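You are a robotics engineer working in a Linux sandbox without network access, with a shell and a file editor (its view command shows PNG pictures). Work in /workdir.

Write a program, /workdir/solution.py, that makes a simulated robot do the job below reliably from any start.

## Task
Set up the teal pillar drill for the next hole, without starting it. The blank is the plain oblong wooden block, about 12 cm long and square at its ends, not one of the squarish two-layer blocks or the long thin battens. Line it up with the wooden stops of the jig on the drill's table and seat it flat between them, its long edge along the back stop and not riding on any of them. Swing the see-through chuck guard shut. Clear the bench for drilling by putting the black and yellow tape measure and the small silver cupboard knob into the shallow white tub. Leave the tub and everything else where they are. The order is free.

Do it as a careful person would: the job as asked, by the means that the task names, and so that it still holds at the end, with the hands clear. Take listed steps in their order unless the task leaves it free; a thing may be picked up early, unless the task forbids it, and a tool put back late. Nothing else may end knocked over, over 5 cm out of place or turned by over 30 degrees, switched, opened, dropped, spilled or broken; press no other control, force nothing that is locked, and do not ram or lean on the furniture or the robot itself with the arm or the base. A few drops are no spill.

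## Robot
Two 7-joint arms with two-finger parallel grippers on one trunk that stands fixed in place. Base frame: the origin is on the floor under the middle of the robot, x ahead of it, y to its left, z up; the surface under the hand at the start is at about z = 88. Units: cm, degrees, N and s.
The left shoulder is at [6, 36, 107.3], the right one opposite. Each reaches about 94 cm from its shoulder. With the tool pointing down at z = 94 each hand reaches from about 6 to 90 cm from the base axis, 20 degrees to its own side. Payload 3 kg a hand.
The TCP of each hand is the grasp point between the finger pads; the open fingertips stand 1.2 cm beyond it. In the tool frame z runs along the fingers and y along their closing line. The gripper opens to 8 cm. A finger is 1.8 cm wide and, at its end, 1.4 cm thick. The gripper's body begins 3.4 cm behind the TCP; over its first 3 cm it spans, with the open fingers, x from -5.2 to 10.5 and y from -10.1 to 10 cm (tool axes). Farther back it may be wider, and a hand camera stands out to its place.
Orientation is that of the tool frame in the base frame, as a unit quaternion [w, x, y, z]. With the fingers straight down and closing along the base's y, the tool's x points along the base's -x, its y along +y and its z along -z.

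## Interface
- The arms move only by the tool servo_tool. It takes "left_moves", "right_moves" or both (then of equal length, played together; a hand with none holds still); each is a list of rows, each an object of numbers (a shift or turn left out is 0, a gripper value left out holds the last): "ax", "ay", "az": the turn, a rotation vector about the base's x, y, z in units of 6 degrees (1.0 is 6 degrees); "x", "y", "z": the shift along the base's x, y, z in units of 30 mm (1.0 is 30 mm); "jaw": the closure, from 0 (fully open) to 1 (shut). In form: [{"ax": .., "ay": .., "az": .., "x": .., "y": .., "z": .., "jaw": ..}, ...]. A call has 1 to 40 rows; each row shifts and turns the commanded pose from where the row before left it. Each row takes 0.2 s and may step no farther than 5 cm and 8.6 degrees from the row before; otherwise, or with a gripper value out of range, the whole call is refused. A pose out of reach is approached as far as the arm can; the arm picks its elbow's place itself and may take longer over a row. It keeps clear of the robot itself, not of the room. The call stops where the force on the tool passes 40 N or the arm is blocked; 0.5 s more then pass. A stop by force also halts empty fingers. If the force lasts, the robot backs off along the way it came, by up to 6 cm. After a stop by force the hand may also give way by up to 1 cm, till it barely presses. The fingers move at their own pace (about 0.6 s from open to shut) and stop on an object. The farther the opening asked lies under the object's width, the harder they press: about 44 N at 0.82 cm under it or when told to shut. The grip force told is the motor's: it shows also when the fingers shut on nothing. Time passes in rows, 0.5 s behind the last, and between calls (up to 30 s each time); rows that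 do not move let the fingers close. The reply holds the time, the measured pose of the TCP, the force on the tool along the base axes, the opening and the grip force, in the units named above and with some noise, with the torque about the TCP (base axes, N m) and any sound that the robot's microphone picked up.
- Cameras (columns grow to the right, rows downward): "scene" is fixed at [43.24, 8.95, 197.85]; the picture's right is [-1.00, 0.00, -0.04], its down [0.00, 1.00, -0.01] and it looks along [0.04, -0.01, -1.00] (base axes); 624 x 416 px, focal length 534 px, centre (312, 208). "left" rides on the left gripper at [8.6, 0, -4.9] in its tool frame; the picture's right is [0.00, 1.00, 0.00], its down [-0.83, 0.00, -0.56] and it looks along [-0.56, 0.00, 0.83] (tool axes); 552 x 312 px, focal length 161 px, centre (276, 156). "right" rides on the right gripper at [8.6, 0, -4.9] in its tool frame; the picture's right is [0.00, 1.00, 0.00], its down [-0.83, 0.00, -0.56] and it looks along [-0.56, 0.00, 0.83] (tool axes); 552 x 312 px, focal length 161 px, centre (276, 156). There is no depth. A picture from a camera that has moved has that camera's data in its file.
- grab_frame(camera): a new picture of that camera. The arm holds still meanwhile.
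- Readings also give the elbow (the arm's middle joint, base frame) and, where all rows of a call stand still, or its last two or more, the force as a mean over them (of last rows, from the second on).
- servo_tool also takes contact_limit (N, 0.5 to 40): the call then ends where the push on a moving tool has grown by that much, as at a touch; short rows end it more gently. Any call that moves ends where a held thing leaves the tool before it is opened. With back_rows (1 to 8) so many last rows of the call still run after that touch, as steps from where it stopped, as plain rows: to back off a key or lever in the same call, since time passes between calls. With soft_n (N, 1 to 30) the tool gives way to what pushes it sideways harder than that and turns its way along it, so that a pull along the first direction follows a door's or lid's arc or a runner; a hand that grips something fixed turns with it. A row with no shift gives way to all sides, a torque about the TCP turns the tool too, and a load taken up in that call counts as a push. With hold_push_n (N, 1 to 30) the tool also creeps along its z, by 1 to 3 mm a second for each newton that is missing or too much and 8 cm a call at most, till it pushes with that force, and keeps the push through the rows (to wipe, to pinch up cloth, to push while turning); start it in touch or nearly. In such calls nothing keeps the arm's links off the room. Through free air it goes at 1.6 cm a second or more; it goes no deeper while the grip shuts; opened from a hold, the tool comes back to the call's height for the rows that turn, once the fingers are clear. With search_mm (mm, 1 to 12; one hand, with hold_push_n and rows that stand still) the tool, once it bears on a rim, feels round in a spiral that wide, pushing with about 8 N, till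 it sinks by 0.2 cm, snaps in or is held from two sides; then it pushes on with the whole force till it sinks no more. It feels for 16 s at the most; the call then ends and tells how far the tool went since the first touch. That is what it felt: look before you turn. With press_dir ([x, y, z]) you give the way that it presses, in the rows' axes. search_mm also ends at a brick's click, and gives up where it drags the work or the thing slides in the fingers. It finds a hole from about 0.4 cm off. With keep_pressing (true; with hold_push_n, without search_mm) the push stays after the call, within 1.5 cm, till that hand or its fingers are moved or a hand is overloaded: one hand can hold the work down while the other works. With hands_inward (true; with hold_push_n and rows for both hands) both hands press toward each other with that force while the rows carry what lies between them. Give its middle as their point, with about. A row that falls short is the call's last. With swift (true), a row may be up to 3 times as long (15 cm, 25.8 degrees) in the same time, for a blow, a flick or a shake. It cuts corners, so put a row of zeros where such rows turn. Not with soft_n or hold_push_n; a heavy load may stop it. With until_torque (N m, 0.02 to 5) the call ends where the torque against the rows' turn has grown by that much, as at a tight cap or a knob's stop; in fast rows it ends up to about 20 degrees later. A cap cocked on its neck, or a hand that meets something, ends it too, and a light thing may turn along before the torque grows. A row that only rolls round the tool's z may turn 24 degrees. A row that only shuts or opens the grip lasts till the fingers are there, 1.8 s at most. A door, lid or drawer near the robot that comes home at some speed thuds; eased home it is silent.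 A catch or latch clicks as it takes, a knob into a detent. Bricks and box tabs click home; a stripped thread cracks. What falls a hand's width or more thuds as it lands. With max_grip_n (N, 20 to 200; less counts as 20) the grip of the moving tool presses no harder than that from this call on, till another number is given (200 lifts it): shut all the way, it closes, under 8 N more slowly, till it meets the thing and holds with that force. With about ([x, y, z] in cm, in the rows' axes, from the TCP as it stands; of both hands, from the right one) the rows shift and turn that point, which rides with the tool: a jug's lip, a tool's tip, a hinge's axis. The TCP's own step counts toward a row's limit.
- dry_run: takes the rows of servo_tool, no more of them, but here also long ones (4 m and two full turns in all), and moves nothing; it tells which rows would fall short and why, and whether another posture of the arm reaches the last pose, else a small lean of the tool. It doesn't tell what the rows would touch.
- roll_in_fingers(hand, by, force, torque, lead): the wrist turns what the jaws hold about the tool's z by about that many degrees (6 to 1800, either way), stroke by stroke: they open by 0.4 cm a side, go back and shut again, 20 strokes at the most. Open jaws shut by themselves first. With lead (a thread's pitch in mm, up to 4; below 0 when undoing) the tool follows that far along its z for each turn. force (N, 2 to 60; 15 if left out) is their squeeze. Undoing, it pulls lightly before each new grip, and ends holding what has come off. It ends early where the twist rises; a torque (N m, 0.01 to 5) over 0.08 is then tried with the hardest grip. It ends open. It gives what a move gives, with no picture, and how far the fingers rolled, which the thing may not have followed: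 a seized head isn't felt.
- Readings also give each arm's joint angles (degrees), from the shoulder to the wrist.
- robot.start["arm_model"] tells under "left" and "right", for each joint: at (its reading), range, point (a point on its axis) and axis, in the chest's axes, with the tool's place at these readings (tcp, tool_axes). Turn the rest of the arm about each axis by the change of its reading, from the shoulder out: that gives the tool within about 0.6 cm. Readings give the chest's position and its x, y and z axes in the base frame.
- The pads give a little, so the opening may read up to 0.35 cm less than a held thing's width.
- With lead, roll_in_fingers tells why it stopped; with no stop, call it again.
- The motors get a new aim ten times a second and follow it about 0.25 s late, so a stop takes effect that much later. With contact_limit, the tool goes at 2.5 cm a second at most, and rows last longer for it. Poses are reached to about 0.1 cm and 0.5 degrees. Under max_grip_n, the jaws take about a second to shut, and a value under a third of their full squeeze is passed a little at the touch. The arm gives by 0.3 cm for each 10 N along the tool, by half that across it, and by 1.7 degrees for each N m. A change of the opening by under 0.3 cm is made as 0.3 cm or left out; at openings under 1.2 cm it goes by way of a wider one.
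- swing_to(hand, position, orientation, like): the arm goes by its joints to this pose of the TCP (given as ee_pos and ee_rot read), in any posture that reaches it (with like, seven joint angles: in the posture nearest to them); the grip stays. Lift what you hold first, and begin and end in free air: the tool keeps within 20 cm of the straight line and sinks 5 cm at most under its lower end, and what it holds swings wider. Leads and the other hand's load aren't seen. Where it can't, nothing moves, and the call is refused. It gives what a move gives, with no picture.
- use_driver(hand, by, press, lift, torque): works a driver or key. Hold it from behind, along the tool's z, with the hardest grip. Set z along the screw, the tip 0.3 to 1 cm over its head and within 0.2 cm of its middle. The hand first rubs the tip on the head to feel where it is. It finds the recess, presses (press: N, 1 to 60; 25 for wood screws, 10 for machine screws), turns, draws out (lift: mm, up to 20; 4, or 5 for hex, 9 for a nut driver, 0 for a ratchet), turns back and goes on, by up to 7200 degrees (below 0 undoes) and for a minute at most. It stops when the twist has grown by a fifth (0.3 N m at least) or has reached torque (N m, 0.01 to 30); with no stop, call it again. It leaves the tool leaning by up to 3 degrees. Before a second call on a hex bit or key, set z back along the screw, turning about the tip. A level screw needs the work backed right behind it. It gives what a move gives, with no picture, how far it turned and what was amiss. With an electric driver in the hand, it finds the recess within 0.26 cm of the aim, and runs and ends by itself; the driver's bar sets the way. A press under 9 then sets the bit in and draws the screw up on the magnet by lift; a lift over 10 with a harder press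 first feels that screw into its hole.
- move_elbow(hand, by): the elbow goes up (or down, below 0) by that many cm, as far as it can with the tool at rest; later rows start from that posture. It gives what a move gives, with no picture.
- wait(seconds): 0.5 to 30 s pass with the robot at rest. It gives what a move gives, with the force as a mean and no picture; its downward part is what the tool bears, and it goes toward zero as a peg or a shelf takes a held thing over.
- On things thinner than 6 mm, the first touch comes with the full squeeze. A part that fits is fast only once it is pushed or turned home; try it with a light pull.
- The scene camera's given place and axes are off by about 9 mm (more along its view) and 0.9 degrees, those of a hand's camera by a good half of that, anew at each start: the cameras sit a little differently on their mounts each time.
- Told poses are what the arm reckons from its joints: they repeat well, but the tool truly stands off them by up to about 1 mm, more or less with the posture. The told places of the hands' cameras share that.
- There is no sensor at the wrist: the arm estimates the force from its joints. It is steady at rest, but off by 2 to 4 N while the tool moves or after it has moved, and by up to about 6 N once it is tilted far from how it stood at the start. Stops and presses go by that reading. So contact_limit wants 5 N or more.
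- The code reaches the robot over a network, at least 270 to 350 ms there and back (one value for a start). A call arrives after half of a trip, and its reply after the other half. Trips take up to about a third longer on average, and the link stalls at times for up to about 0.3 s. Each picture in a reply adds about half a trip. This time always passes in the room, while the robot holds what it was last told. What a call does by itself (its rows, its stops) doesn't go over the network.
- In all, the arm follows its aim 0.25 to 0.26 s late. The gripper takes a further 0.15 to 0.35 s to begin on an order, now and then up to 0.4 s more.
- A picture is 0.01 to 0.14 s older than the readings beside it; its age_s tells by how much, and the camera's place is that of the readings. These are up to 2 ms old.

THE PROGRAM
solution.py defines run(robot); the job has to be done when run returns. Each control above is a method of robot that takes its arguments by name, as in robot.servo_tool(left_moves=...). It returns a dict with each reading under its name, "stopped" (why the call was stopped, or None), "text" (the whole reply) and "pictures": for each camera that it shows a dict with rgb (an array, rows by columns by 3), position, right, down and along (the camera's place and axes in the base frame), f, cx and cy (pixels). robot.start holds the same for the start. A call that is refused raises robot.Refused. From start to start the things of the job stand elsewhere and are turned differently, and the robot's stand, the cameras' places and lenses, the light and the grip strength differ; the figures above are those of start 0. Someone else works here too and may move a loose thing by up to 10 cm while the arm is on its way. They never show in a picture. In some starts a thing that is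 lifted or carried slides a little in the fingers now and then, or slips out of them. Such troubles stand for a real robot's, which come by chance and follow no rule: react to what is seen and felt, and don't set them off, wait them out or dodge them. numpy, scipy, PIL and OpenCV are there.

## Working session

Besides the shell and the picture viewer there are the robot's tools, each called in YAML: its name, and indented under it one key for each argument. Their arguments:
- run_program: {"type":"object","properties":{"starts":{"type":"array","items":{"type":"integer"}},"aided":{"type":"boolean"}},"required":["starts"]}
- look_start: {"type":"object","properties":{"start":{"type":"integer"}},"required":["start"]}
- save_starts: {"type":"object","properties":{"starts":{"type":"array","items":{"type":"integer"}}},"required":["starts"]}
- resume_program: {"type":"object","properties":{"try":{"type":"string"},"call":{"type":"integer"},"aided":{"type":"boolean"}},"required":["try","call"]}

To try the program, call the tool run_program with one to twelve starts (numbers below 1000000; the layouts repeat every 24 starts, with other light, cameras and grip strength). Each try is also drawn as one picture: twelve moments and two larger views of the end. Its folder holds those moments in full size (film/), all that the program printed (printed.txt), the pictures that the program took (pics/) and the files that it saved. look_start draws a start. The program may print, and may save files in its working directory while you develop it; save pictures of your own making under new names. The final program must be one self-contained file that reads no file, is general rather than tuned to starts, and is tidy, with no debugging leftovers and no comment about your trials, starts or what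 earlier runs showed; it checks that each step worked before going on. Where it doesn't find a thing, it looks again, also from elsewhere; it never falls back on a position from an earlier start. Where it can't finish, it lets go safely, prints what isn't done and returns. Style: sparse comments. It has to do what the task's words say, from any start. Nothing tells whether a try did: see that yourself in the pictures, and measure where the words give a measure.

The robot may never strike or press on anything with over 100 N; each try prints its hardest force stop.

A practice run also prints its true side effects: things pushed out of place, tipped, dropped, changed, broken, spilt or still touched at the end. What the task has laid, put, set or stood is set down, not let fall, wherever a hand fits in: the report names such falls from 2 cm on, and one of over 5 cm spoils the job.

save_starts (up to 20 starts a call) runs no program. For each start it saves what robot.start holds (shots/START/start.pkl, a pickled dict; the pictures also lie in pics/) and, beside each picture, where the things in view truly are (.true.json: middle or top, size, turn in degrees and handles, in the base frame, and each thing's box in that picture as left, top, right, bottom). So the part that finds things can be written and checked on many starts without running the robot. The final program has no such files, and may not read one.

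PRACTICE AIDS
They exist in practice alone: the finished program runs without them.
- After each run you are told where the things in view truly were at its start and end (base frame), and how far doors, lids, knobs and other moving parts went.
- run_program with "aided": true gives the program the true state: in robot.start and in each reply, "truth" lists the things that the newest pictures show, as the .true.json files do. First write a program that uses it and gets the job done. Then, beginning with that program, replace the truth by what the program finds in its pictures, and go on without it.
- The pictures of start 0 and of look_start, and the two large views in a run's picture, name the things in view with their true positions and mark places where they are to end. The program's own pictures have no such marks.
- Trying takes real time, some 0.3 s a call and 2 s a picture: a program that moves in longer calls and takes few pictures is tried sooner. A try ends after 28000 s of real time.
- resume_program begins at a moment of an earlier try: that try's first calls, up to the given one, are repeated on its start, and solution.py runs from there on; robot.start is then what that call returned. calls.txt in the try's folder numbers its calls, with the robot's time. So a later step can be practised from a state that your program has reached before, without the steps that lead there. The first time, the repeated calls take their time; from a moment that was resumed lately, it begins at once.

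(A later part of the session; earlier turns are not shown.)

```bash
cd /workdir && cat src/2_arm.py
```

```text
# ---------------------------------------------------------------- arms

@dataclass
class Option:
    """A straight-legged tool path that starts in free air."""
    cost: float
    keys: list
    detail: object = None
    first: np.ndarray = None
    last: np.ndarray = None


class Arm:
    STRETCH = 71.3
    LEVERS = np.array([60, 60, 40, 45, 20, 22, 12])
    LINK_RADII = np.array([7.5, 7.5, 7.5, 7.5, 7.0, 6.5, 6.0, 6.0, 5.5, 4.5, 4.5, 4.5, 5.5])

    def __init__(self, side, start):
        model, chest = start["arm_model"][side], shift(*start["chest position"])
        chest[:3, :3] = np.transpose(start["chest axes"])
        self.side = side
        self.zero = np.radians(model["at"])
        self.low, self.high = np.radians(np.array(model["range"]) + [5, -5]).T
        self.high[[3, 5]] = np.minimum(self.high[[3, 5]], np.radians([162, 150]))
        self.low[3] = np.radians(28)
        self.points = apply(chest, model["point"])
        self.axes = np.array(model["axis"]) @ chest[:3, :3].T
        self.axes /= norm(self.axes, axis=1, keepdims=True)
        self.skews = np.cross(np.eye(3), self.axes[:, None])
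        self.tool = chest @ shift(*model["tcp"])
        self.tool[:3, :3] = Rotation.from_matrix(chest[:3, :3] @ np.transpose(model["tool_axes"])).as_matrix()
        self.shoulder = self.points[0]
        self.mirror = 1 if side == "right" else -1
        self.random = np.random.default_rng(0)
        self.load, self.grip, self.rest, self.parked, self.doubt = None, None, None, False, 0.0
        self.read(start)

    def read(self, reply):
        w, x, y, z = reply[f"{self.side}_ee_rot"]
        self.pose = shift(*reply[f"{self.side}_ee_pos"])
        self.pose[:3, :3] = Rotation.from_quat([x, y, z, w]).as_matrix()
        self.joints = np.radians(reply[f"{self.side}_joint angles"])
        self.opening = reply[f"{self.side}_grip_width"]
        self.force = np.array(reply[f"{self.side}_ft_force"])

    def held(self):
        return replace(self.load, pose=self.pose @ inv(self.grip.pose))

    def load_spheres(self, sag=0.0):
        if not self.load:
            return np.zeros((0, 4))
        body = self.load.spheres()
        return np.c_[apply(inv(self.pose) @ shift(z=-sag) @ self.held().pose, body[:, :3]), body[:, 3]]

    def forward(self, joints):
        """Tool poses, and points and directions of the joint axes, for rows of joint angles."""
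        count = len(joints)
        rotation, origin = np.tile(np.eye(3), (count, 1, 1)), np.zeros((count, 3))
        points, axes = np.zeros((2, count, 7, 3))
        for i, (angle, skew) in enumerate(zip((joints - self.zero).T[..., None, None], self.skews)):
            points[:, i], axes[:, i] = rotation @ self.points[i] + origin, rotation @ self.axes[i]
            rotation = rotation @ (np.eye(3) + np.sin(angle) * skew + (1 - np.cos(angle)) * (skew @ skew))
            origin = points[:, i] - rotation @ self.points[i]
        poses = np.tile(np.eye(4), (count, 1, 1))
        poses[:, :3, :3], poses[:, :3, 3] = rotation, origin
        return poses @ self.tool, points, axes

    def inverse(self, targets, joints, rounds):
        """Damped least squares from the given joints; also tells which rows arrived."""
        for _ in range(rounds):
            poses, points, axes = self.forward(joints)
            spin = Rotation.from_matrix(targets[:, :3, :3] @ poses[:, :3, :3].transpose(0, 2, 1)).as_rotvec()
            error = np.c_[targets[:, :3, 3] - poses[:, :3, 3], 25 * spin]
            jacobian = np.concatenate([np.cross(axes, poses[:, None, :3, 3] - points), 25 * axes], axis=2)
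            damping = (0.3 + 0.4 * norm(error, axis=1))[:, None, None] ** 2 * np.eye(6)
            step = (jacobian @ np.linalg.solve(jacobian.transpose(0, 2, 1) @ jacobian + damping, error[..., None]))[..., 0]
            step /= np.maximum(1, abs(step).max(axis=1, keepdims=True) / 0.5)
            joints = np.clip(joints + step, self.low, self.high)
        return joints, norm(error, axis=1) < 0.12

    def stretch(self, poses):
        """Least distance from shoulder to wrist at which these tool poses can be had."""
        span = poses[..., :3, 3] - 20.7 * poses[..., :3, 2] - self.shoulder
        along = (span * poses[..., :3, 2]).sum(axis=-1)
        return np.hypot(along, np.sqrt((span ** 2).sum(axis=-1) - along ** 2 + 1e-9) - 8.8)

    def links(self, points, axes):
        """Sphere centres along the upper arm, the elbow, the forearm and the wrist."""
        shoulder, top, elbow, wrist = points[:, [0, 2, 3, 4]].transpose(1, 0, 2)
        back = axes[:, 4] * np.sign(((elbow - wrist) * axes[:, 4]).sum(axis=1, keepdims=True))
        across = axes[:, 5] * self.mirror
        centres = [shoulder + 0.65 * (top - shoulder), top, elbow + 5 * axes[:, 3], elbow - 5 * axes[:, 3]]
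        centres += [wrist + a * back + b * across for a, b in
                    ((35, 0), (28, 0), (21, 2), (0, 0), (-0.5, 8), (5, 9), (11, 8.5), (16, 6.5))]
        offset = np.cross(axes[:, 6], np.cross(points[:, 6] - wrist, axes[:, 6]))
        return np.stack([*centres, wrist + offset / 2], axis=1)

    def spheres(self, joints, hand):
        poses, points, axes = self.forward(joints)
        centres = np.concatenate([apply(poses, hand[:, :3]), self.links(points, axes)], axis=1)
        return centres, np.r_[hand[:, 3], self.LINK_RADII]

    def effort(self, a, b):
        return norm((a - b) * self.LEVERS, axis=-1)

    def feasible(self, options, stages, hand, origin=None, steps=4, margin=0.25, posed=False, haul=1.0):
        """Yield the options that the arm can follow clear of the solids, best first.

        stages is one list of solids, or one for each pose. With posed, the arm is at the first pose already.
        haul weighs the way between the origin's joints and the path.
        """
        if not options:
            return
        origin = self.joints if origin is None else origin
        paths = subdivide([option.keys for option in options], steps)
        if np.ndim(stages[0][0]) == 0:
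            stages = [stages] * paths.shape[1]
        stretch = self.stretch(paths).max(axis=1)
        costs = np.array([option.cost for option in options]) + np.maximum(stretch - 66, 0) * 0.4
        alive, gaps = np.flatnonzero(stretch < self.STRETCH), np.full(len(options), 3.0)
        for i in range(paths.shape[1])[::-1]:
            points = apply(paths[alive, i], hand[:, :3])
            gaps[alive] = np.minimum(gaps[alive], clearance(points, hand[:, 3], stages[i][1:]))
            above = clearance(points, hand[:, 3], stages[i][:1]) > 0.1
            alive = alive[above & (gaps[alive] > margin)]
        costs += 2.0 / np.maximum(gaps, 0.2)
        alive = alive[np.argsort(costs[alive])]
        for chunk in np.array_split(alive, range(12, len(alive), 12)) if len(alive) else []:
            found = self.postures(paths[chunk], stages, origin, posed, haul)
            for k in sorted(found, key=lambda k: costs[chunk[k]] + found[k][0]):
                cost, first, last = found[k]
                yield replace(options[chunk[k]], cost=costs[chunk[k]] + cost, first=first, last=last)

    def postures(self, paths, stages, origin, posed, haul):
        """For each path that can be followed: a cost and the joint angles at its ends."""
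        seeds = origin[None]
        if not posed:
            spread = self.random.normal(size=(23, 7)) * [0.7, 0.5, 0.7, 0.4, 1.1, 0.7, 1.6]
            seeds = np.r_[seeds, origin + 0.4 * spread[:7], np.radians([10, 0, 0, 95, 0, 70, -40]) + spread[7:]]
        owner = np.repeat(np.arange(len(paths)), len(seeds))
        joints = first = np.clip(np.tile(seeds, (len(paths), 1)), self.low, self.high)
        cost = np.zeros(len(owner))
        for i, solids in enumerate(stages):
            joints, arrived = self.inverse(paths[owner, i], joints, 6 if i or posed else 30)
            if i == 0:
                first = joints
            gap = clearance(self.links(*self.forward(joints)[1:]), self.LINK_RADII, solids)
            slack = np.delete(np.minimum(joints - self.low, self.high - joints), 3, axis=1)
            strain = (np.maximum(0.45 - slack, 0) ** 2).sum(axis=1) * 25 + np.maximum(5 - gap, 0) * 0.8
            keep = arrived & (gap > (0.3 if posed else 1.5))
            owner, joints, first, cost = owner[keep], joints[keep], first[keep], np.maximum(cost, strain)[keep]
            if not len(owner):
                return {}
        elbow_height = self.forward(first)[1][:, 3, 2] - self.shoulder[2]
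        cost += haul * self.effort(first, origin) / 40 + np.maximum(8 - elbow_height, 0) * 0.15
        return {owner[k]: (cost[k], first[k], joints[k]) for k in np.argsort(-cost)}


class Route:
    """Finds a way through free air from the arm's joints to the goal's, with room for a load to slide in the fingers."""

    def __init__(self, arm, goal, solids):
        slid = arm.load_spheres(sag=1.6)
        self.arm, self.solids, self.hand = arm, solids, np.r_[slid, arm.load_spheres(), hand_spheres(arm.opening)]
        self.ends = np.array([arm.joints, goal])
        gaps = self.gaps(self.ends)
        self.end_gaps = np.minimum(gaps, gaps[:, len(slid):].min(axis=1, keepdims=True))

    def gaps(self, joints):
        return sphere_gaps(*self.arm.spheres(joints, self.hand), self.solids)

    def margins(self, joints):
        distances = self.arm.effort(joints[:, None], self.ends)[..., None]
        return np.minimum((distances * 0.06 + self.end_gaps - 0.15).min(axis=1), 1.8)

    def clear(self, joints):
        return (self.gaps(joints) > self.margins(joints)).all(axis=1)

    def advance(self, a, b):
        """The farthest clear point from a towards b, and whether that is b."""
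        line = np.linspace(a, b, int(self.arm.effort(a, b) / 1.5) + 2)
        for i in range(1, len(line), 24):
            good = self.clear(line[i:i + 24])
            if not good.all():
                return line[max(i + good.argmin() - 3, 0)], False
        return b, True

    def search(self, count=2500):
        """Corners of a clear way, by two random trees that grow towards each other; None if they don't meet."""
        arm, random, (start, goal) = self.arm, self.arm.random, self.ends
        if self.advance(start, goal)[1]:
            return [start, goal]
        line = start + random.uniform(-0.3, 1.3, (count, 1)).clip(0, 1) * (goal - start)
        spread = random.uniform(0.1, 1, (count, 1)) * np.linspace(0.4, 2.0, count)[:, None]
        samples = np.clip(line + random.normal(size=(count, 7)) * spread, arm.low, arm.high)
        poses, points = arm.forward(samples)[0], arm.forward(line)[0][:, :3, 3]
        inward = (arm.shoulder - points) * [1, 1, 0] * random.uniform(-0.1, 0.4, (count, 1))
        poses[:, :3, 3] = points + inward + (random.normal(size=(count, 3)) * 10 + [0, 0, 10]) * spread
        samples = arm.inverse(poses, samples, 4)[0]
        trees = [[[start]], [[goal]]]
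        for i, target in enumerate(samples[self.clear(samples)]):
            ways = {}
            for k in (i % 2, 1 - i % 2):
                near = trees[k][arm.effort(np.array([way[-1] for way in trees[k]]), target).argmin()]
                target, arrived = self.advance(near[-1], target)
                ways[k] = near + [target]
                trees[k].append(ways[k])
            if arrived:
                return ways[0] + ways[1][-2::-1]

    def dense(self, way):
        lengths = np.r_[0, np.cumsum(self.arm.effort(np.array(way[1:]), way[:-1]))]
        stations = np.linspace(0, lengths[-1], int(np.clip(lengths[-1] / 3.5, 6, 70)))
        return np.transpose([np.interp(stations, lengths, angles) for angles in np.transpose(way)])

    def corners(self, path):
        """Few points of the path that keep its shape and stay clear, or None."""
        line = np.linspace(path[0], path[-1], len(path))
        error = norm(np.subtract(*(self.arm.forward(joints)[0][:, :3, 3] for joints in (line, path))), axis=1)
        if error.max() < 2.0 and self.advance(path[0], path[-1])[1]:
            return [path[0], path[-1]]
        if len(path) > 2:
            split = np.clip(error.argmax(), 1, len(path) - 2)
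            head = self.corners(path[:split + 1])
            tail = head and self.corners(path[split:])
            return tail and head + tail[1:]

    def improve(self, way, risk):
        """Bend a clear way to be short, roomy and low in risk (rows of penalties for tool poses); also gives its cost."""
        arm = self.arm

        def penalties(joints):
            slack = np.minimum(joints - arm.low, arm.high - joints)
            return np.c_[4 * np.maximum(self.margins(joints) + 0.9 - self.gaps(joints), 0), 15 * np.maximum(0.12 - slack, 0),
                         risk(arm.forward(joints)[0])]

        path = self.dense(way)
        for _ in range(6):
            path = self.dense(path)
            steps = np.diff(np.eye(len(path)), axis=0)
            stiffness = np.kron(steps.T @ steps, np.diag(arm.LEVERS ** 2.0)) * 0.5
            for _ in range(5):
                values = penalties((path + 0.004 * np.eye(8, 7, -1)[:, None]).reshape(-1, 7)).reshape(8, len(path), -1)
                slopes = ((values[1:] - values[0]) / 0.004).transpose(1, 0, 2)
                matrix = stiffness + block_diag(*(slopes @ slopes.transpose(0, 2, 1) + 0.01 * np.diag(arm.LEVERS ** 2.0)))
                pull = stiffness @ path.ravel() + (slopes @ values[0, :, :, None]).ravel()
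                step = np.linalg.solve(matrix[7:-7, 7:-7], pull[7:-7]).reshape(-1, 7)
                path[1:-1] = np.clip(path[1:-1] - step * min(0.8, 5 / arm.effort(step, 0).max()), arm.low, arm.high)
            way = self.corners(path) or way
        path = self.dense(way)
        poses = arm.forward(path)[0]
        stride = norm(np.gradient(poses[:, :3, 3], axis=0), axis=1) + 0.1 * arm.effort(np.gradient(path, axis=0), 0)
        return way, stride @ (0.3 + norm(risk(poses), axis=1))
```

run_program:
  starts: [1,5,7,8]
  aided: true

```text
start 1: the program ran to its end; ended at 336 s after 151 calls; force stops 0; side effects: none; picture: runs/017_start1/film.png
truly, at the start (base frame, cm): fixing block middle [77.1, -15.9, 90.2], turned -80.0 degrees; drill jig top [81.0, 10.0, 102.0], turned -90.0 degrees; chuck guard middle [65.0, 16.6, 120.4], turned to 90.0 degrees (shut 0.0, open 100.0); tape measure middle [57.3, -0.2, 91.3], turned 23.0 degrees; shallow white tub middle [59.3, -28.0, 90.8], turned -7.0 degrees; cupboard knob middle [55.5, 15.7, 89.3], turned -114.0 degrees; drill start button middle [71.9, 12.2, 133.2], slid to -0.0 (shut 0.0, open 0.4); drill stop button middle [71.9, 7.8, 133.2], slid to -0.0 (shut 0.0, open 0.4); drill quill middle [81.0, 10.0, 128.3], slid to -0.0 (shut 0.0, open 6.5); drill feed lever middle [81.2, -0.3, 138.2], turned to -0.0 degrees (shut 0.0, open 95.0); drill chuck middle [81.0, 10.0, 120.4], turned to 0.0 degrees (shut 0.0, open 360.0)
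truly, at the end (base frame, cm): fixing block middle [81.1, 9.9, 104.2], turned -90.0 degrees; drill jig top [81.0, 10.0, 102.0], turned -90.0 degrees; chuck guard middle [74.5, 8.7, 120.4], turned to 0.0 degrees (shut 0.0, open 100.0); tape measure middle [57.1, -27.9, 91.7], turned 40.0 degrees; shallow white tub middle [59.3, -28.0, 90.8], turned -7.0 degrees; cupboard knob middle [62.8, -28.2, 89.7], turned -113.0 degrees
truly, parts that move: chuck guard turns from 0 (shut) to 100 (open) degrees: 90 at the start, 0 to 90 on the way, 0 at the end; drill start button slides from 0 (shut) to 4 (open) mm: -0 at the start, -0 to -0 on the way, -0 at the end; drill stop button slides from 0 (shut) to 4 (open) mm: -0 at the start, -0 to -0 on the way, -0 at the end; drill quill slides from 0 (shut) to 65 (open) mm: -0 at the start, -0 to -0 on the way, -0 at the end; drill feed lever turns from 0 (shut) to 95 (open) degrees: -0 at the start, -0 to -0 on the way, -0 at the end; drill chuck turns from 0 (shut) to 360 (open) degrees: 0 at the start, 0 to 0 on the way, 0 at the end; clamp ram slides from 0 (shut) to 70 (open) mm: -0 at the start, -0 to -0 on the way, -0 at the end; air clamp valve turns from 0 (shut) to 90 (open) degrees: -0 at the start, -0 to -0 on the way, -0 at the end
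The drill is set up.

start 5: the program ran to its end; ended at 362 s after 159 calls; force stops 0; side effects: none; picture: runs/017_start5/film.png
truly, at the start (base frame, cm): fixing block middle [79.8, -13.1, 90.2], turned -166.0 degrees; drill jig top [81.0, 15.0, 102.0], turned -90.0 degrees; chuck guard middle [65.0, 21.6, 120.4], turned to 90.0 degrees (shut 0.0, open 100.0); tape measure middle [58.3, 6.2, 91.3], turned 140.0 degrees; shallow white tub middle [61.4, -35.2, 90.8], turned -82.0 degrees; cupboard knob middle [51.2, 9.3, 89.3], turned 165.0 degrees; drill start button middle [71.9, 17.2, 133.2], slid to -0.0 (shut 0.0, open 0.4); drill stop button middle [71.9, 12.8, 133.2], slid to -0.0 (shut 0.0, open 0.4); drill quill middle [81.0, 15.0, 128.3], slid to -0.0 (shut 0.0, open 6.5); drill feed lever middle [81.2, 4.7, 138.2], turned to -0.0 degrees (shut 0.0, open 95.0); drill chuck middle [81.0, 15.0, 120.4], turned to 0.0 degrees (shut 0.0, open 360.0)
truly, at the end (base frame, cm): fixing block middle [81.1, 14.9, 104.2], turned -90.0 degrees; drill jig top [81.0, 15.0, 102.0], turned -90.0 degrees; chuck guard middle [74.5, 13.7, 120.4], turned to 0.0 degrees (shut 0.0, open 100.0); tape measure middle [61.7, -37.6, 91.7], turned 180.0 degrees; shallow white tub middle [61.4, -35.2, 90.8], turned -82.0 degrees; cupboard knob middle [60.1, -33.0, 89.7], turned 142.0 degrees
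truly, parts that move: chuck guard turns from 0 (shut) to 100 (open) degrees: 90 at the start, 0 to 90 on the way, 0 at the end; drill start button slides from 0 (shut) to 4 (open) mm: -0 at the start, -0 to -0 on the way, -0 at the end; drill stop button slides from 0 (shut) to 4 (open) mm: -0 at the start, -0 to -0 on the way, -0 at the end; drill quill slides from 0 (shut) to 65 (open) mm: -0 at the start, -0 to -0 on the way, -0 at the end; drill feed lever turns from 0 (shut) to 95 (open) degrees: -0 at the start, -0 to -0 on the way, -0 at the end; drill chuck turns from 0 (shut) to 360 (open) degrees: 0 at the start, 0 to 0 on the way, 0 at the end; sanding disc turns from 0 (shut) to 360 (open) degrees: -0 at the start, -0 to -0 on the way, -0 at the end; air clamp valve turns from 0 (shut) to 90 (open) degrees: -0 at the start, -0 to -0 on the way, -0 at the end
Setback: the blank slipped out of the fingers
Setback: the blank slipped out of the fingers
! look 9: tape off 2.0
The drill is set up.

start 7: the program ran to its end; ended at 391 s after 164 calls; force stops 0; side effects: none; picture: runs/017_start7/film.png
truly, at the start (base frame, cm): fixing block middle [67.3, -9.0, 90.2], turned -153.0 degrees; drill jig top [76.0, 15.0, 102.0], turned -90.0 degrees; chuck guard middle [60.0, 21.6, 120.4], turned to 90.0 degrees (shut 0.0, open 100.0); tape measure middle [57.4, 9.9, 91.3], turned -20.0 degrees; shallow white tub middle [60.0, -26.5, 90.8], turned 58.0 degrees; cupboard knob middle [52.8, 18.6, 89.3], turned 150.0 degrees; drill start button middle [66.9, 17.2, 133.2], slid to -0.0 (shut 0.0, open 0.4); drill stop button middle [66.9, 12.8, 133.2], slid to -0.0 (shut 0.0, open 0.4); drill quill middle [76.0, 15.0, 128.3], slid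 to -0.0 (shut 0.0, open 6.5); drill speed dial middle [82.0, 22.7, 133.5], turned to 0.0 degrees (shut 0.0, open 90.0); drill chuck middle [76.0, 15.0, 120.4], turned to 0.0 degrees (shut 0.0, open 360.0); drill feed lever middle [76.2, 4.7, 138.2], turned to -0.0 degrees (shut 0.0, open 95.0)
truly, at the end (base frame, cm): fixing block middle [76.1, 14.9, 104.2], turned -90.0 degrees; drill jig top [76.0, 15.0, 102.0], turned -90.0 degrees; chuck guard middle [69.5, 13.7, 120.4], turned to 0.0 degrees (shut 0.0, open 100.0); tape measure middle [59.6, -28.1, 91.7], turned -20.0 degrees; shallow white tub middle [60.0, -26.5, 90.8], turned 58.0 degrees; cupboard knob middle [60.4, -22.8, 89.7], turned 148.0 degrees
truly, parts that move: chuck guard turns from 0 (shut) to 100 (open) degrees: 90 at the start, 0 to 90 on the way, 0 at the end; drill start button slides from 0 (shut) to 4 (open) mm: -0 at the start, -0 to -0 on the way, -0 at the end; drill stop button slides from 0 (shut) to 4 (open) mm: -0 at the start, -0 to -0 on the way, -0 at the end; drill quill slides from 0 (shut) to 65 (open) mm: -0 at the start, -0 to -0 on the way, -0 at the end; drill speed dial turns from 0 (shut) to 90 (open) degrees: 0 at the start, 0 to 0 on the way, 0 at the end; drill chuck turns from 0 (shut) to 360 (open) degrees: 0 at the start, 0 to 0 on the way, 0 at the end; drill feed lever turns from 0 (shut) to 95 (open) degrees: -0 at the start, -0 to -0 on the way, -0 at the end; clamp ram slides from 0 (shut) to 70 (open) mm: -0 at the start, -0 to -0 on the way, -0 at the end
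Setback: the knob is not properly between the fingers
The drill is set up.

start 8: the program ran to its end; ended at 404 s after 176 calls; force stops 0; side effects: none; picture: runs/017_start8/film.png
truly, at the start (base frame, cm): fixing block middle [77.1, -7.9, 90.2], turned 121.0 degrees; drill jig top [76.0, 15.0, 102.0], turned -90.0 degrees; chuck guard middle [60.0, 21.6, 120.4], turned to 90.0 degrees (shut 0.0, open 100.0); tape measure middle [51.5, 15.6, 91.3], turned -91.0 degrees; shallow white tub middle [53.9, -18.6, 90.8], turned 179.0 degrees; cupboard knob middle [46.5, 22.2, 89.3], turned 108.0 degrees; drill start button middle [66.9, 17.2, 133.2], slid to -0.0 (shut 0.0, open 0.4); drill stop button middle [66.9, 12.8, 133.2], slid to -0.0 (shut 0.0, open 0.4); drill feed lever middle [76.2, 4.7, 138.2], turned to -0.0 degrees (shut 0.0, open 95.0); drill quill middle [76.0, 15.0, 128.3], slid to -0.0 (shut 0.0, open 6.5); drill chuck middle [76.0, 15.0, 120.4], turned to 0.0 degrees (shut 0.0, open 360.0)
truly, at the end (base frame, cm): fixing block middle [76.2, 14.8, 104.2], turned 90.0 degrees; drill jig top [76.0, 15.0, 102.0], turned -90.0 degrees; chuck guard middle [69.5, 13.7, 120.4], turned to 0.0 degrees (shut 0.0, open 100.0); tape measure middle [52.4, -18.4, 91.7], turned -100.0 degrees; shallow white tub middle [53.9, -18.6, 90.8], turned 179.0 degrees; cupboard knob middle [57.0, -19.6, 89.7], turned 90.0 degrees
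truly, parts that move: chuck guard turns from 0 (shut) to 100 (open) degrees: 90 at the start, 0 to 90 on the way, 0 at the end; drill start button slides from 0 (shut) to 4 (open) mm: -0 at the start, -0 to -0 on the way, -0 at the end; drill stop button slides from 0 (shut) to 4 (open) mm: -0 at the start, -0 to -0 on the way, -0 at the end; drill feed lever turns from 0 (shut) to 95 (open) degrees: -0 at the start, -0 to -0 on the way, -0 at the end; drill quill slides from 0 (shut) to 65 (open) mm: -0 at the start, -0 to -0 on the way, -0 at the end; drill chuck turns from 0 (shut) to 360 (open) degrees: 0 at the start, 0 to 0 on the way, 0 at the end; sanding disc turns from 0 (shut) to 360 (open) degrees: -0 at the start, -0 to -0 on the way, -0 at the end; air clamp valve turns from 0 (shut) to 90 (open) degrees: -0 at the start, -0 to -0 on the way, -0 at the end
Setback: the blank is not where it was
The drill is set up.
```

```bash
cd /workdir; grep -v "swing \|^search\|^park" runs/017_start5/trace.txt | cut -c1-190 | head -70; echo ------; grep -v "swing \|^search\|^park" runs/017_start7/trace.txt | cut -c1-200 | grep -n -B16 -A14 "Setback"
```

```text
  [0] begin srl fit 0.96,0.98,0.99 D[-0.21  0.05  0.1 ] 4.4s
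survey
  [1] look s fit 0.96 D[-0.21  0.05  0.1 ] |blank a0.70 w0.9*[ -1.3 -28.   90.2] e0.3 |tape a0.60 w0.7*[-22.8  -8.7  91.4] e0.3 |knob a0.61 w0.7*[-29.9  -5.5  89.4] e0.4 |tub a0.84 w0.9*[-19
inspect
  [2] look rs fit 0.99,0.93 D[-0.06 -0.16  0.08] |blank a0.60 w1.1 e0.0 |tape a0.67 w0.7 e0.2 |tub a0.78 w0.9 e0.2 g90 1.7s
inspect
  [3] look ls fit 0.97,0.96 D[-0.01 -0.06  0.06] |blank a0.67 w1.6 e0.1 |tape a0.76 w0.8 e0.1 |knob a0.77 w0.8 e0.1 |tub a0.88 w0.9 e0.1 g90 1.4s
nudge
plan blank
pick left blank
  [4] look ls fit 0.98,0.96 D[ 0.03 -0.03  0.08] |blank a0.83 w0.9 e0.2 |tape a0.54 w0.9 e0.1 |knob a0.64 w0.7 e0.1 |tub a0.71 w0.9 e0.0 g90 2.7s
   29 servo l [-12.75 -31.11  95.83] w 7.99/0 F [-1.  1.  0.] lim 14 rows 1  
   30 servo l [ -9.05 -30.19  93.53] w 7.99/0 F [-1. -0. -0.] lim 14 rows 3  
  [5] look l fit 0.97 D[ 0.03 -0.02  0.09] |blank a0.82 w0.9 e0.3 g90 0.5s
   32 servo l [ -8.93 -30.18  93.51] w 7.99/0 F [-1. -1. -0.] lim 14 rows 1  
   33 servo l [ -5.22 -29.21  91.2 ] w 7.99/0 F [-1.  0. -1.] lim 14 rows 3  
   34 servo l [ -5.19 -29.19  91.12] w 4.39/21 F [-1.  0. -1.] lim None rows 3  
Setback: the blank slipped out of the fingers
  [6] look ls fit 1.00,0.95 D[ 0.03 -0.01  0.1 ] |blank a0.59 w0.6 e1.3 |tape a0.64 w0.5 e0.1 |knob a0.58 w0.4 e0.1 |tub a0.83 w0.9 e0.2 g90 2.5s
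nudge
plan blank
pick right blank
  [7] look rs fit 0.98,0.95 D[0.05 0.01 0.07] |blank a0.81 w0.9 e0.1 |tape a0.50 w0.9 e0.1 |knob a0.61 w0.7 e0.2 |tub a0.77 w0.9 e0.1 g90 2.7s
   52 servo r [-12.7  -31.34  96.29] w 7.99/0 F [-2. -1.  2.] lim 14 rows 1  
   53 servo r [ -9.09 -30.41  93.71] w 7.99/0 F [-2.  1.  2.] lim 14 rows 4  
  [8] look r fit 0.97 D[0.05 0.01 0.08] |blank a0.61 w0.9 e1.3 g90 0.6s
   55 servo r [-10.41 -30.75  93.79] w 7.99/0 F [2. 1. 2.] lim 14 rows 1  
   56 servo r [ -6.81 -29.79  91.19] w 7.99/0 F [-2.  0.  3.] lim 14 rows 4  
   57 servo r [ -6.82 -29.8   91.19] w 4.39/22 F [-2.  0.  3.] lim None rows 3  
   58 servo r [ -6.85 -29.83  95.58] w 4.39/21 F [-0. -0. -2.] lim None rows 6  
insert right
Setback: the blank slipped out of the fingers
! look 9: tape off 2.0
  [9] look rs fit 1.00,0.95 D[0.04 0.03 0.08] |blank a0.60 w1.5*[ -0.8 -27.7  90.2] e0.1 |tape a0.54 w0.5*[-21.2 -10.1  91.4] e2.0 |tub a0.71 w0.9 e0.2 g90 3.9s
nudge
plan blank
pick right blank
   62 servo r [ -8.92 -26.86  99.67] w 7.99/0 F [-0.  0.  2.] lim None rows 3  
  [10] look rs fit 0.85,0.95 D[0.05 0.04 0.09] |blank a0.65 w0.9 e0.2 |tape a0.59 w1.1*[-22.8  -8.8  91.4] e0.1 |knob a0.61 w0.7 e0.2 g90 2.6s
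   68 servo r [ -9.29 -36.41  96.36] w 7.99/0 F [-1.  1.  1.] lim 14 rows 1  
   69 servo r [ -6.65 -33.77  93.68] w 7.99/0 F [-1. -1.  1.] lim 14 rows 4  
  [11] look r fit 0.84 D[0.05 0.04 0.09] |blank a0.64 w0.9 e0.2 g90 0.5s
   71 servo r [ -6.61 -33.64  93.68] w 7.99/0 F [-1. -1.  0.] lim 14 rows 1  
   72 servo r [ -3.95 -30.92  91.17] w 7.99/0 F [-1. -2.  2.] lim 14 rows 3  
   73 servo r [ -3.94 -31.    91.17] w 4.39/21 F [ 0. -2.  1.] lim None rows 3  
   74 servo r [ -3.99 -31.01  95.7 ] w 4.39/21 F [-1.  0. -2.] lim None rows 6  
insert right
  [12] hand r D[0.07 0.04 0.05] share 0.94 step [ 0.01 -0.15 -0.01  0.02  0.06  0.3 ] at [ -9.11 -13.02 107.7 ] up [-0.001 -0.139] true [ -9.1 -13.1 107.7] tilt 8 0.4s
   82 servo r [ -6.55 -13.54 107.84] w 4.39/20 F [-3. -2.  1.] lim 14 rows 4  
  [13] hand r D[0.08 0.04 0.03] share 1.00 step [ 0.02  0.06  0.01 -0.06  0.06  0.02] at [ -6.32  -8.92 106.86] up [-0.002 -0.14 ] true [ -6.3  -9.  106.9] tilt 8 0.4s
   84 servo r [ -0.46  -4.63 107.12] w 4.39/20 F [-2. -1. -2.] lim 14 rows 8  
  [14] hand r D[0.09 0.04 0.01] share 0.87 step [-0.04  0.    0.04  0.03  0.03 -0.12] at [ -0.22  -0.04 106.21] up [ 0.003 -0.14 ] true [ -0.2  -0.1 106.2] tilt 8 0.9s
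   86 servo r [ -0.49  -4.59 106.95] w 4.39/21 F [-1. -0.  0.] lim 10 rows 1  
   87 servo r [ -0.47  -4.61 105.44] w 4.39/21 F [-1.  0.  5.] lim 7 rows 9  
  [15] hand r D[ 0.11  0.05 -0.02] share 0.95 step [ 0.05  0.13 -0.07  0.05  0.09  0.01] at [ -0.37   0.03 104.44] up [ 0.001 -0.138] true [ -0.2   0.  104.5] tilt 8 0.3s
   89 servo r [ -0.28  -4.64 105.44] w 4.39/21 F [-4. -1.  5.] lim 5 rows 4  
release right
   90 servo r [ -0.28  -4.65 105.44] w 5.69/0 F [-1. -0.  2.] lim None rows 3  
   91 servo r [ -0.36  -9.54 108.34] w 5.69/0 F [0. 0. 0.] lim None rows 6  
  [16] look r fit 0.87 D[ 0.11  0.05 -0.03] |blank a0.88 w0.9*[ -0.1  -0.1 104.2] e0.1 |tape a0.71 w0.7 e0.1 g90 0.5s
   93 servo r [ -9.37 -17.64 108.71] w 5.69/0 F [-0.  0.  1.] lim 14 rows 9  
swing_guard
   99 servo l [ -9.89  -0.96 119.5 ] w 0.00/15 F [ 0.  2. -3.] lim 12 rows 33  ['click', 'heard: click']
  100 servo l [-13.73  -0.95 122.66] w 0.00/15 F [ 1.  0. -2.] lim None rows 4  
  [17] look ls fit 0.99,0.91 D[ 0.1   0.05 -0.03] |blank a0.87 w0.9*[  0.    0.  104.2] e0.2 |tape a0.66 w0.7 e0.2 |knob a0.63 w0.7 e0.3 |tub a0.86 w0.9 e0.1 g0 1.3s
plan knob
pick right knob
  105 servo r [-65.29 -87.48 129.66] w 6.52/0 F [-0.  1.  1.] lim None rows 3  
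  [18] look rs fit 0.96,0.93 D[ 0.08  0.05 -0.01] |tape a0.81 w0.7 e0.1 |knob a0.62 w0.8 e0.2 |tub a0.84 w0.9 e0.1 g0 1.2s
  112 servo r [-31.55  -4.36  98.22] w 6.52/0 F [0. 1. 3.] lim 14 rows 1  
------
55-   86 servo l [-60.29  57.43 129.66] w 0.00/27 F [0. 1. 0.] lim None rows 3  
56-   89 servo l [ -9.84  -0.96 119.5 ] w 0.00/27 F [-1. -1. -0.] lim 12 rows 33  ['click', 'heard: click']
57-   90 servo l [-13.54  -1.11 122.75] w 0.00/27 F [ 0. -1. -1.] lim None rows 4  
58-  [15] look ls fit 0.99,0.96 D[ 0.13 -0.02  0.  ] |blank a0.88 w0.9*[  0.    0.  104.2] e0.1 |tape a0.31 w0.3 e0.8 |tub a0.92 w0.9 e0.1 g0 3.0s
59-plan knob
60-pick right knob
61-   95 servo r [-60.42 -87.36 129.66] w 6.50/0 F [ 1.  0. -0.] lim None rows 3  
62-  [16] look rs fit 0.90,0.95 D[ 0.13 -0.   -0.02] |tape a0.31 w0.9 e0.2 |knob a0.76 w0.8 e0.2 |tub a0.82 w1.4 e0.1 g0 3.1s
63-  102 servo r [-23.35   3.78  98.47] w 6.50/0 F [ 1. -1. -1.] lim 14 rows 1  
64-  103 servo r [-23.47   3.63  93.85] w 6.50/0 F [ 0. -1. -1.] lim 14 rows 4  
65-  [17] look r fit 1.00 D[ 0.13  0.   -0.03] |tape a0.15 w0.3 e0.2 |knob a0.71 w0.8 e0.2 g0 0.8s
66-  105 servo r [-23.47   3.85  93.96] w 6.50/0 F [ 0.  0. -2.] lim 14 rows 1  
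67-  106 servo r [-23.41   3.86  89.45] w 6.50/0 F [ 3.  1. -1.] lim 14 rows 4  
68-  107 servo r [-23.42   3.87  89.47] w 0.00/26 F [ 3.  1. -1.] lim None rows 3  
69-  108 servo r [-23.42   3.87  89.47] w 6.50/0 F [ 2.  1. -1.] lim None rows 3  
70-  109 servo r [-23.22   3.33  98.5 ] w 6.50/0 F [ 1.  1. -3.] lim 14 rows 7  
71:Setback: the knob is not properly between the fingers
72-  [18] look rs fit 0.89,0.95 D[ 0.12  0.01 -0.05] |tape a0.39 w0.5 e0.2 |knob a0.78 w0.8*[-27.6   6.3  89.4] e0.1 |tub a0.79 w1.4 e0.1 g0 4.8s
73-plan knob
74-pick right knob
75-  [19] look rs fit 1.00,0.96 D[ 0.1   0.02 -0.05] |tape a0.41 w1.3*[-18.6  -4.8  91.4] e0.3 |knob a0.61 w0.8 e0.2 |tub a0.93 w0.9 e0.1 g0 3.1s
76-  116 servo r [-27.76   6.08  98.44] w 6.50/0 F [ 2. -1. -2.] lim 14 rows 1  
77-  117 servo r [-27.8    6.03  93.85] w 6.50/0 F [1. 1. 0.] lim 14 rows 3  
78-  [20] look r fit 1.00 D[ 0.1   0.02 -0.05] |knob a0.59 w0.8 e0.2 g0 0.5s
79-  119 servo r [-27.68   6.17  93.97] w 6.50/0 F [ 1. -1. -1.] lim 14 rows 1  
80-  120 servo r [-27.75   6.07  89.49] w 6.50/0 F [ 3.  0. -2.] lim 14 rows 4  
81-  121 servo r [-27.76   6.04  89.47] w 3.05/35 F [ 2.  0. -3.] lim None rows 3  
82-  122 servo r [-27.68   6.13  94.01] w 3.05/35 F [ 2. -0. -1.] lim None rows 5  
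83-put right
84-  [21] look rs fit 0.91,0.96 D[ 0.11  0.02 -0.03] |tape a0.56 w0.9 e0.3 |tub a0.73 w0.5 e0.1 g0 1.2s
85-  131 servo r [-15.6  -38.28  93.67] w 3.02/35 F [ 1. -1. -2.] lim 7 rows 6  
```

run_program:
  starts: [10,12,13,17]
  aided: true

```text
start 10: the program ran to its end; ended at 386 s after 164 calls; force stops 0; side effects: none; picture: runs/018_start10/film.png
truly, at the start (base frame, cm): fixing block middle [67.3, -4.0, 90.2], turned 23.0 degrees; drill jig top [76.0, 15.0, 102.0], turned -90.0 degrees; chuck guard middle [60.0, 21.7, 120.4], turned to 90.0 degrees (shut 0.0, open 100.0); tape measure middle [53.1, 1.1, 91.3], turned -44.0 degrees; shallow white tub middle [77.1, -22.5, 90.8], turned 70.0 degrees; cupboard knob middle [51.2, 11.8, 89.3], turned 130.0 degrees; drill start button middle [66.9, 17.2, 133.2], slid to -0.0 (shut 0.0, open 0.4); drill stop button middle [66.9, 12.8, 133.2], slid to -0.0 (shut 0.0, open 0.4); drill feed lever middle [76.2, 4.8, 138.2], turned to -0.0 degrees (shut 0.0, open 95.0); drill quill middle [76.0, 15.0, 128.3], slid to -0.0 (shut 0.0, open 6.5); drill chuck middle [76.0, 15.0, 120.4], turned to 0.0 degrees (shut 0.0, open 360.0); drill speed dial middle [82.0, 22.7, 133.5], turned to 0.0 degrees (shut 0.0, open 90.0)
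truly, at the end (base frame, cm): fixing block middle [76.2, 14.9, 104.2], turned 90.0 degrees; drill jig top [76.0, 15.0, 102.0], turned -90.0 degrees; chuck guard middle [69.5, 13.8, 120.4], turned to 0.0 degrees (shut 0.0, open 100.0); tape measure middle [78.4, -24.4, 91.7], turned -100.0 degrees; shallow white tub middle [77.1, -22.5, 90.8], turned 70.0 degrees; cupboard knob middle [74.9, -20.4, 89.7], turned 129.0 degrees
truly, parts that move: chuck guard turns from 0 (shut) to 100 (open) degrees: 90 at the start, 0 to 90 on the way, 0 at the end; drill start button slides from 0 (shut) to 4 (open) mm: -0 at the start, -0 to -0 on the way, -0 at the end; drill stop button slides from 0 (shut) to 4 (open) mm: -0 at the start, -0 to -0 on the way, -0 at the end; drill feed lever turns from 0 (shut) to 95 (open) degrees: -0 at the start, -0 to -0 on the way, -0 at the end; drill quill slides from 0 (shut) to 65 (open) mm: -0 at the start, -0 to -0 on the way, -0 at the end; drill chuck turns from 0 (shut) to 360 (open) degrees: 0 at the start, 0 to 0 on the way, 0 at the end; drill speed dial turns from 0 (shut) to 90 (open) degrees: 0 at the start, 0 to 0 on the way, 0 at the end; sanding disc turns from 0 (shut) to 360 (open) degrees: -0 at the start, -0 to -0 on the way, -0 at the end
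Setback: the blank slipped out of the fingers
The drill is set up.

start 12: the program ran to its end; ended at 294 s after 127 calls; force stops 0; side effects: none; picture: runs/018_start12/film.png
truly, at the start (base frame, cm): fixing block middle [56.4, -12.8, 90.2], turned -99.0 degrees; drill jig top [86.0, 15.0, 102.0], turned -90.0 degrees; chuck guard middle [70.0, 21.6, 120.4], turned to 90.0 degrees (shut 0.0, open 100.0); tape measure middle [62.9, 9.7, 91.3], turned -158.0 degrees; shallow white tub middle [70.1, -19.7, 90.8], turned 74.0 degrees; cupboard knob middle [56.9, 18.2, 89.3], turned 14.0 degrees; drill start button middle [76.9, 17.2, 133.2], slid to -0.0 (shut 0.0, open 0.4); drill stop button middle [76.9, 12.8, 133.2], slid to -0.0 (shut 0.0, open 0.4); drill quill middle [86.0, 15.0, 128.3], slid to -0.0 (shut 0.0, open 6.5); drill feed lever middle [86.2, 4.7, 138.2], turned to -0.0 degrees (shut 0.0, open 95.0)
truly, at the end (base frame, cm): fixing block middle [85.9, 15.0, 104.2], turned -90.0 degrees; drill jig top [86.0, 15.0, 102.0], turned -90.0 degrees; chuck guard middle [79.5, 13.7, 120.4], turned to 0.0 degrees (shut 0.0, open 100.0); tape measure middle [72.3, -20.9, 91.7], turned -160.0 degrees; shallow white tub middle [70.1, -19.8, 90.8], turned 74.0 degrees; cupboard knob middle [67.4, -18.5, 89.7], turned 15.0 degrees
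truly, parts that move: chuck guard turns from 0 (shut) to 100 (open) degrees: 90 at the start, 0 to 90 on the way, 0 at the end; drill start button slides from 0 (shut) to 4 (open) mm: -0 at the start, -0 to -0 on the way, -0 at the end; drill stop button slides from 0 (shut) to 4 (open) mm: -0 at the start, -0 to -0 on the way, -0 at the end; drill quill slides from 0 (shut) to 65 (open) mm: -0 at the start, -0 to -0 on the way, -0 at the end; drill feed lever turns from 0 (shut) to 95 (open) degrees: -0 at the start, -0 to -0 on the way, -0 at the end; drill chuck turns from 0 (shut) to 360 (open) degrees: 0 at the start, 0 to 0 on the way, 0 at the end; air clamp valve turns from 0 (shut) to 90 (open) degrees: -0 at the start, -0 to -0 on the way, -0 at the end; clamp ram slides from 0 (shut) to 70 (open) mm: -0 at the start, -0 to -0 on the way, -0 at the end
The drill is set up.

start 13: the program ran to its end; ended at 292 s after 129 calls; force stops 0; side effects: none; picture: runs/018_start13/film.png
truly, at the start (base frame, cm): fixing block middle [69.1, -13.2, 90.2], turned 90.0 degrees; drill jig top [81.0, 15.0, 102.0], turned -90.0 degrees; chuck guard middle [65.0, 21.6, 120.4], turned to 90.0 degrees (shut 0.0, open 100.0); tape measure middle [57.3, -2.3, 91.3], turned -173.0 degrees; shallow white tub middle [60.4, -38.7, 90.8], turned -25.0 degrees; cupboard knob middle [51.7, 3.1, 89.3], turned 79.0 degrees; drill start button middle [71.9, 17.2, 133.2], slid to -0.0 (shut 0.0, open 0.4); drill stop button middle [71.9, 12.8, 133.2], slid to -0.0 (shut 0.0, open 0.4); drill quill middle [81.0, 15.0, 128.3], slid to -0.0 (shut 0.0, open 6.5); drill chuck middle [81.0, 15.0, 120.4], turned to 0.0 degrees (shut 0.0, open 360.0); drill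 feed lever middle [81.2, 4.7, 138.2], turned to -0.0 degrees (shut 0.0, open 95.0)
truly, at the end (base frame, cm): fixing block middle [81.2, 14.9, 104.2], turned 90.0 degrees; drill jig top [81.0, 15.0, 102.0], turned -90.0 degrees; chuck guard middle [74.5, 13.7, 120.4], turned to 0.0 degrees (shut 0.0, open 100.0); tape measure middle [62.5, -39.6, 91.7], turned -160.0 degrees; shallow white tub middle [60.4, -38.7, 90.8], turned -25.0 degrees; cupboard knob middle [57.3, -37.3, 89.7], turned 81.0 degrees
truly, parts that move: chuck guard turns from 0 (shut) to 100 (open) degrees: 90 at the start, 0 to 90 on the way, 0 at the end; drill start button slides from 0 (shut) to 4 (open) mm: -0 at the start, -0 to -0 on the way, -0 at the end; drill stop button slides from 0 (shut) to 4 (open) mm: -0 at the start, -0 to -0 on the way, -0 at the end; drill quill slides from 0 (shut) to 65 (open) mm: -0 at the start, -0 to -0 on the way, -0 at the end; drill chuck turns from 0 (shut) to 360 (open) degrees: 0 at the start, 0 to 0 on the way, 0 at the end; drill feed lever turns from 0 (shut) to 95 (open) degrees: -0 at the start, -0 to -0 on the way, -0 at the end; clamp ram slides from 0 (shut) to 70 (open) mm: -0 at the start, -0 to -0 on the way, -0 at the end; air clamp valve turns from 0 (shut) to 90 (open) degrees: -0 at the start, -0 to -0 on the way, -0 at the end
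The drill is set up.

start 17: the program ran to its end; ended at 399 s after 166 calls; force stops 0; side effects: none; picture: runs/018_start17/film.png
truly, at the start (base frame, cm): fixing block middle [83.8, -15.3, 90.2], turned -97.0 degrees; drill jig top [86.0, 15.0, 102.0], turned -90.0 degrees; chuck guard middle [70.0, 21.7, 120.4], turned to 90.0 degrees (shut 0.0, open 100.0); tape measure middle [65.0, 13.1, 91.3], turned 180.0 degrees; shallow white tub middle [66.5, -28.6, 90.8], turned 96.0 degrees; cupboard knob middle [63.0, 18.3, 89.3], turned -174.0 degrees; drill start button middle [76.9, 17.2, 133.2], slid to -0.0 (shut 0.0, open 0.4); drill stop button middle [76.9, 12.8, 133.2], slid to -0.0 (shut 0.0, open 0.4); drill quill middle [86.0, 15.0, 128.3], slid to -0.0 (shut 0.0, open 6.5); drill chuck middle [86.0, 15.0, 120.4], turned to 0.0 degrees (shut 0.0, open 360.0)
truly, at the end (base frame, cm): fixing block middle [85.9, 15.1, 104.2], turned -90.0 degrees; drill jig top [86.0, 15.0, 102.0], turned -90.0 degrees; chuck guard middle [79.5, 13.8, 120.4], turned to 0.0 degrees (shut 0.0, open 100.0); tape measure middle [67.7, -30.7, 91.7], turned 161.0 degrees; shallow white tub middle [66.5, -28.6, 90.8], turned 96.0 degrees; cupboard knob middle [65.7, -25.2, 89.7], turned -177.0 degrees
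truly, parts that move: chuck guard turns from 0 (shut) to 100 (open) degrees: 90 at the start, 0 to 90 on the way, 0 at the end; drill start button slides from 0 (shut) to 4 (open) mm: -0 at the start, -0 to -0 on the way, -0 at the end; drill stop button slides from 0 (shut) to 4 (open) mm: -0 at the start, -0 to -0 on the way, -0 at the end; drill quill slides from 0 (shut) to 65 (open) mm: -0 at the start, -0 to -0 on the way, -0 at the end; drill chuck turns from 0 (shut) to 360 (open) degrees: 0 at the start, 0 to 0 on the way, 0 at the end; drill feed lever turns from 0 (shut) to 95 (open) degrees: -0 at the start, -0 to -0 on the way, -0 at the end; air clamp valve turns from 0 (shut) to 90 (open) degrees: -0 at the start, -0 to -0 on the way, -0 at the end; clamp ram slides from 0 (shut) to 70 (open) mm: -0 at the start, -0 to -0 on the way, -0 at the end
The drill is set up.
```

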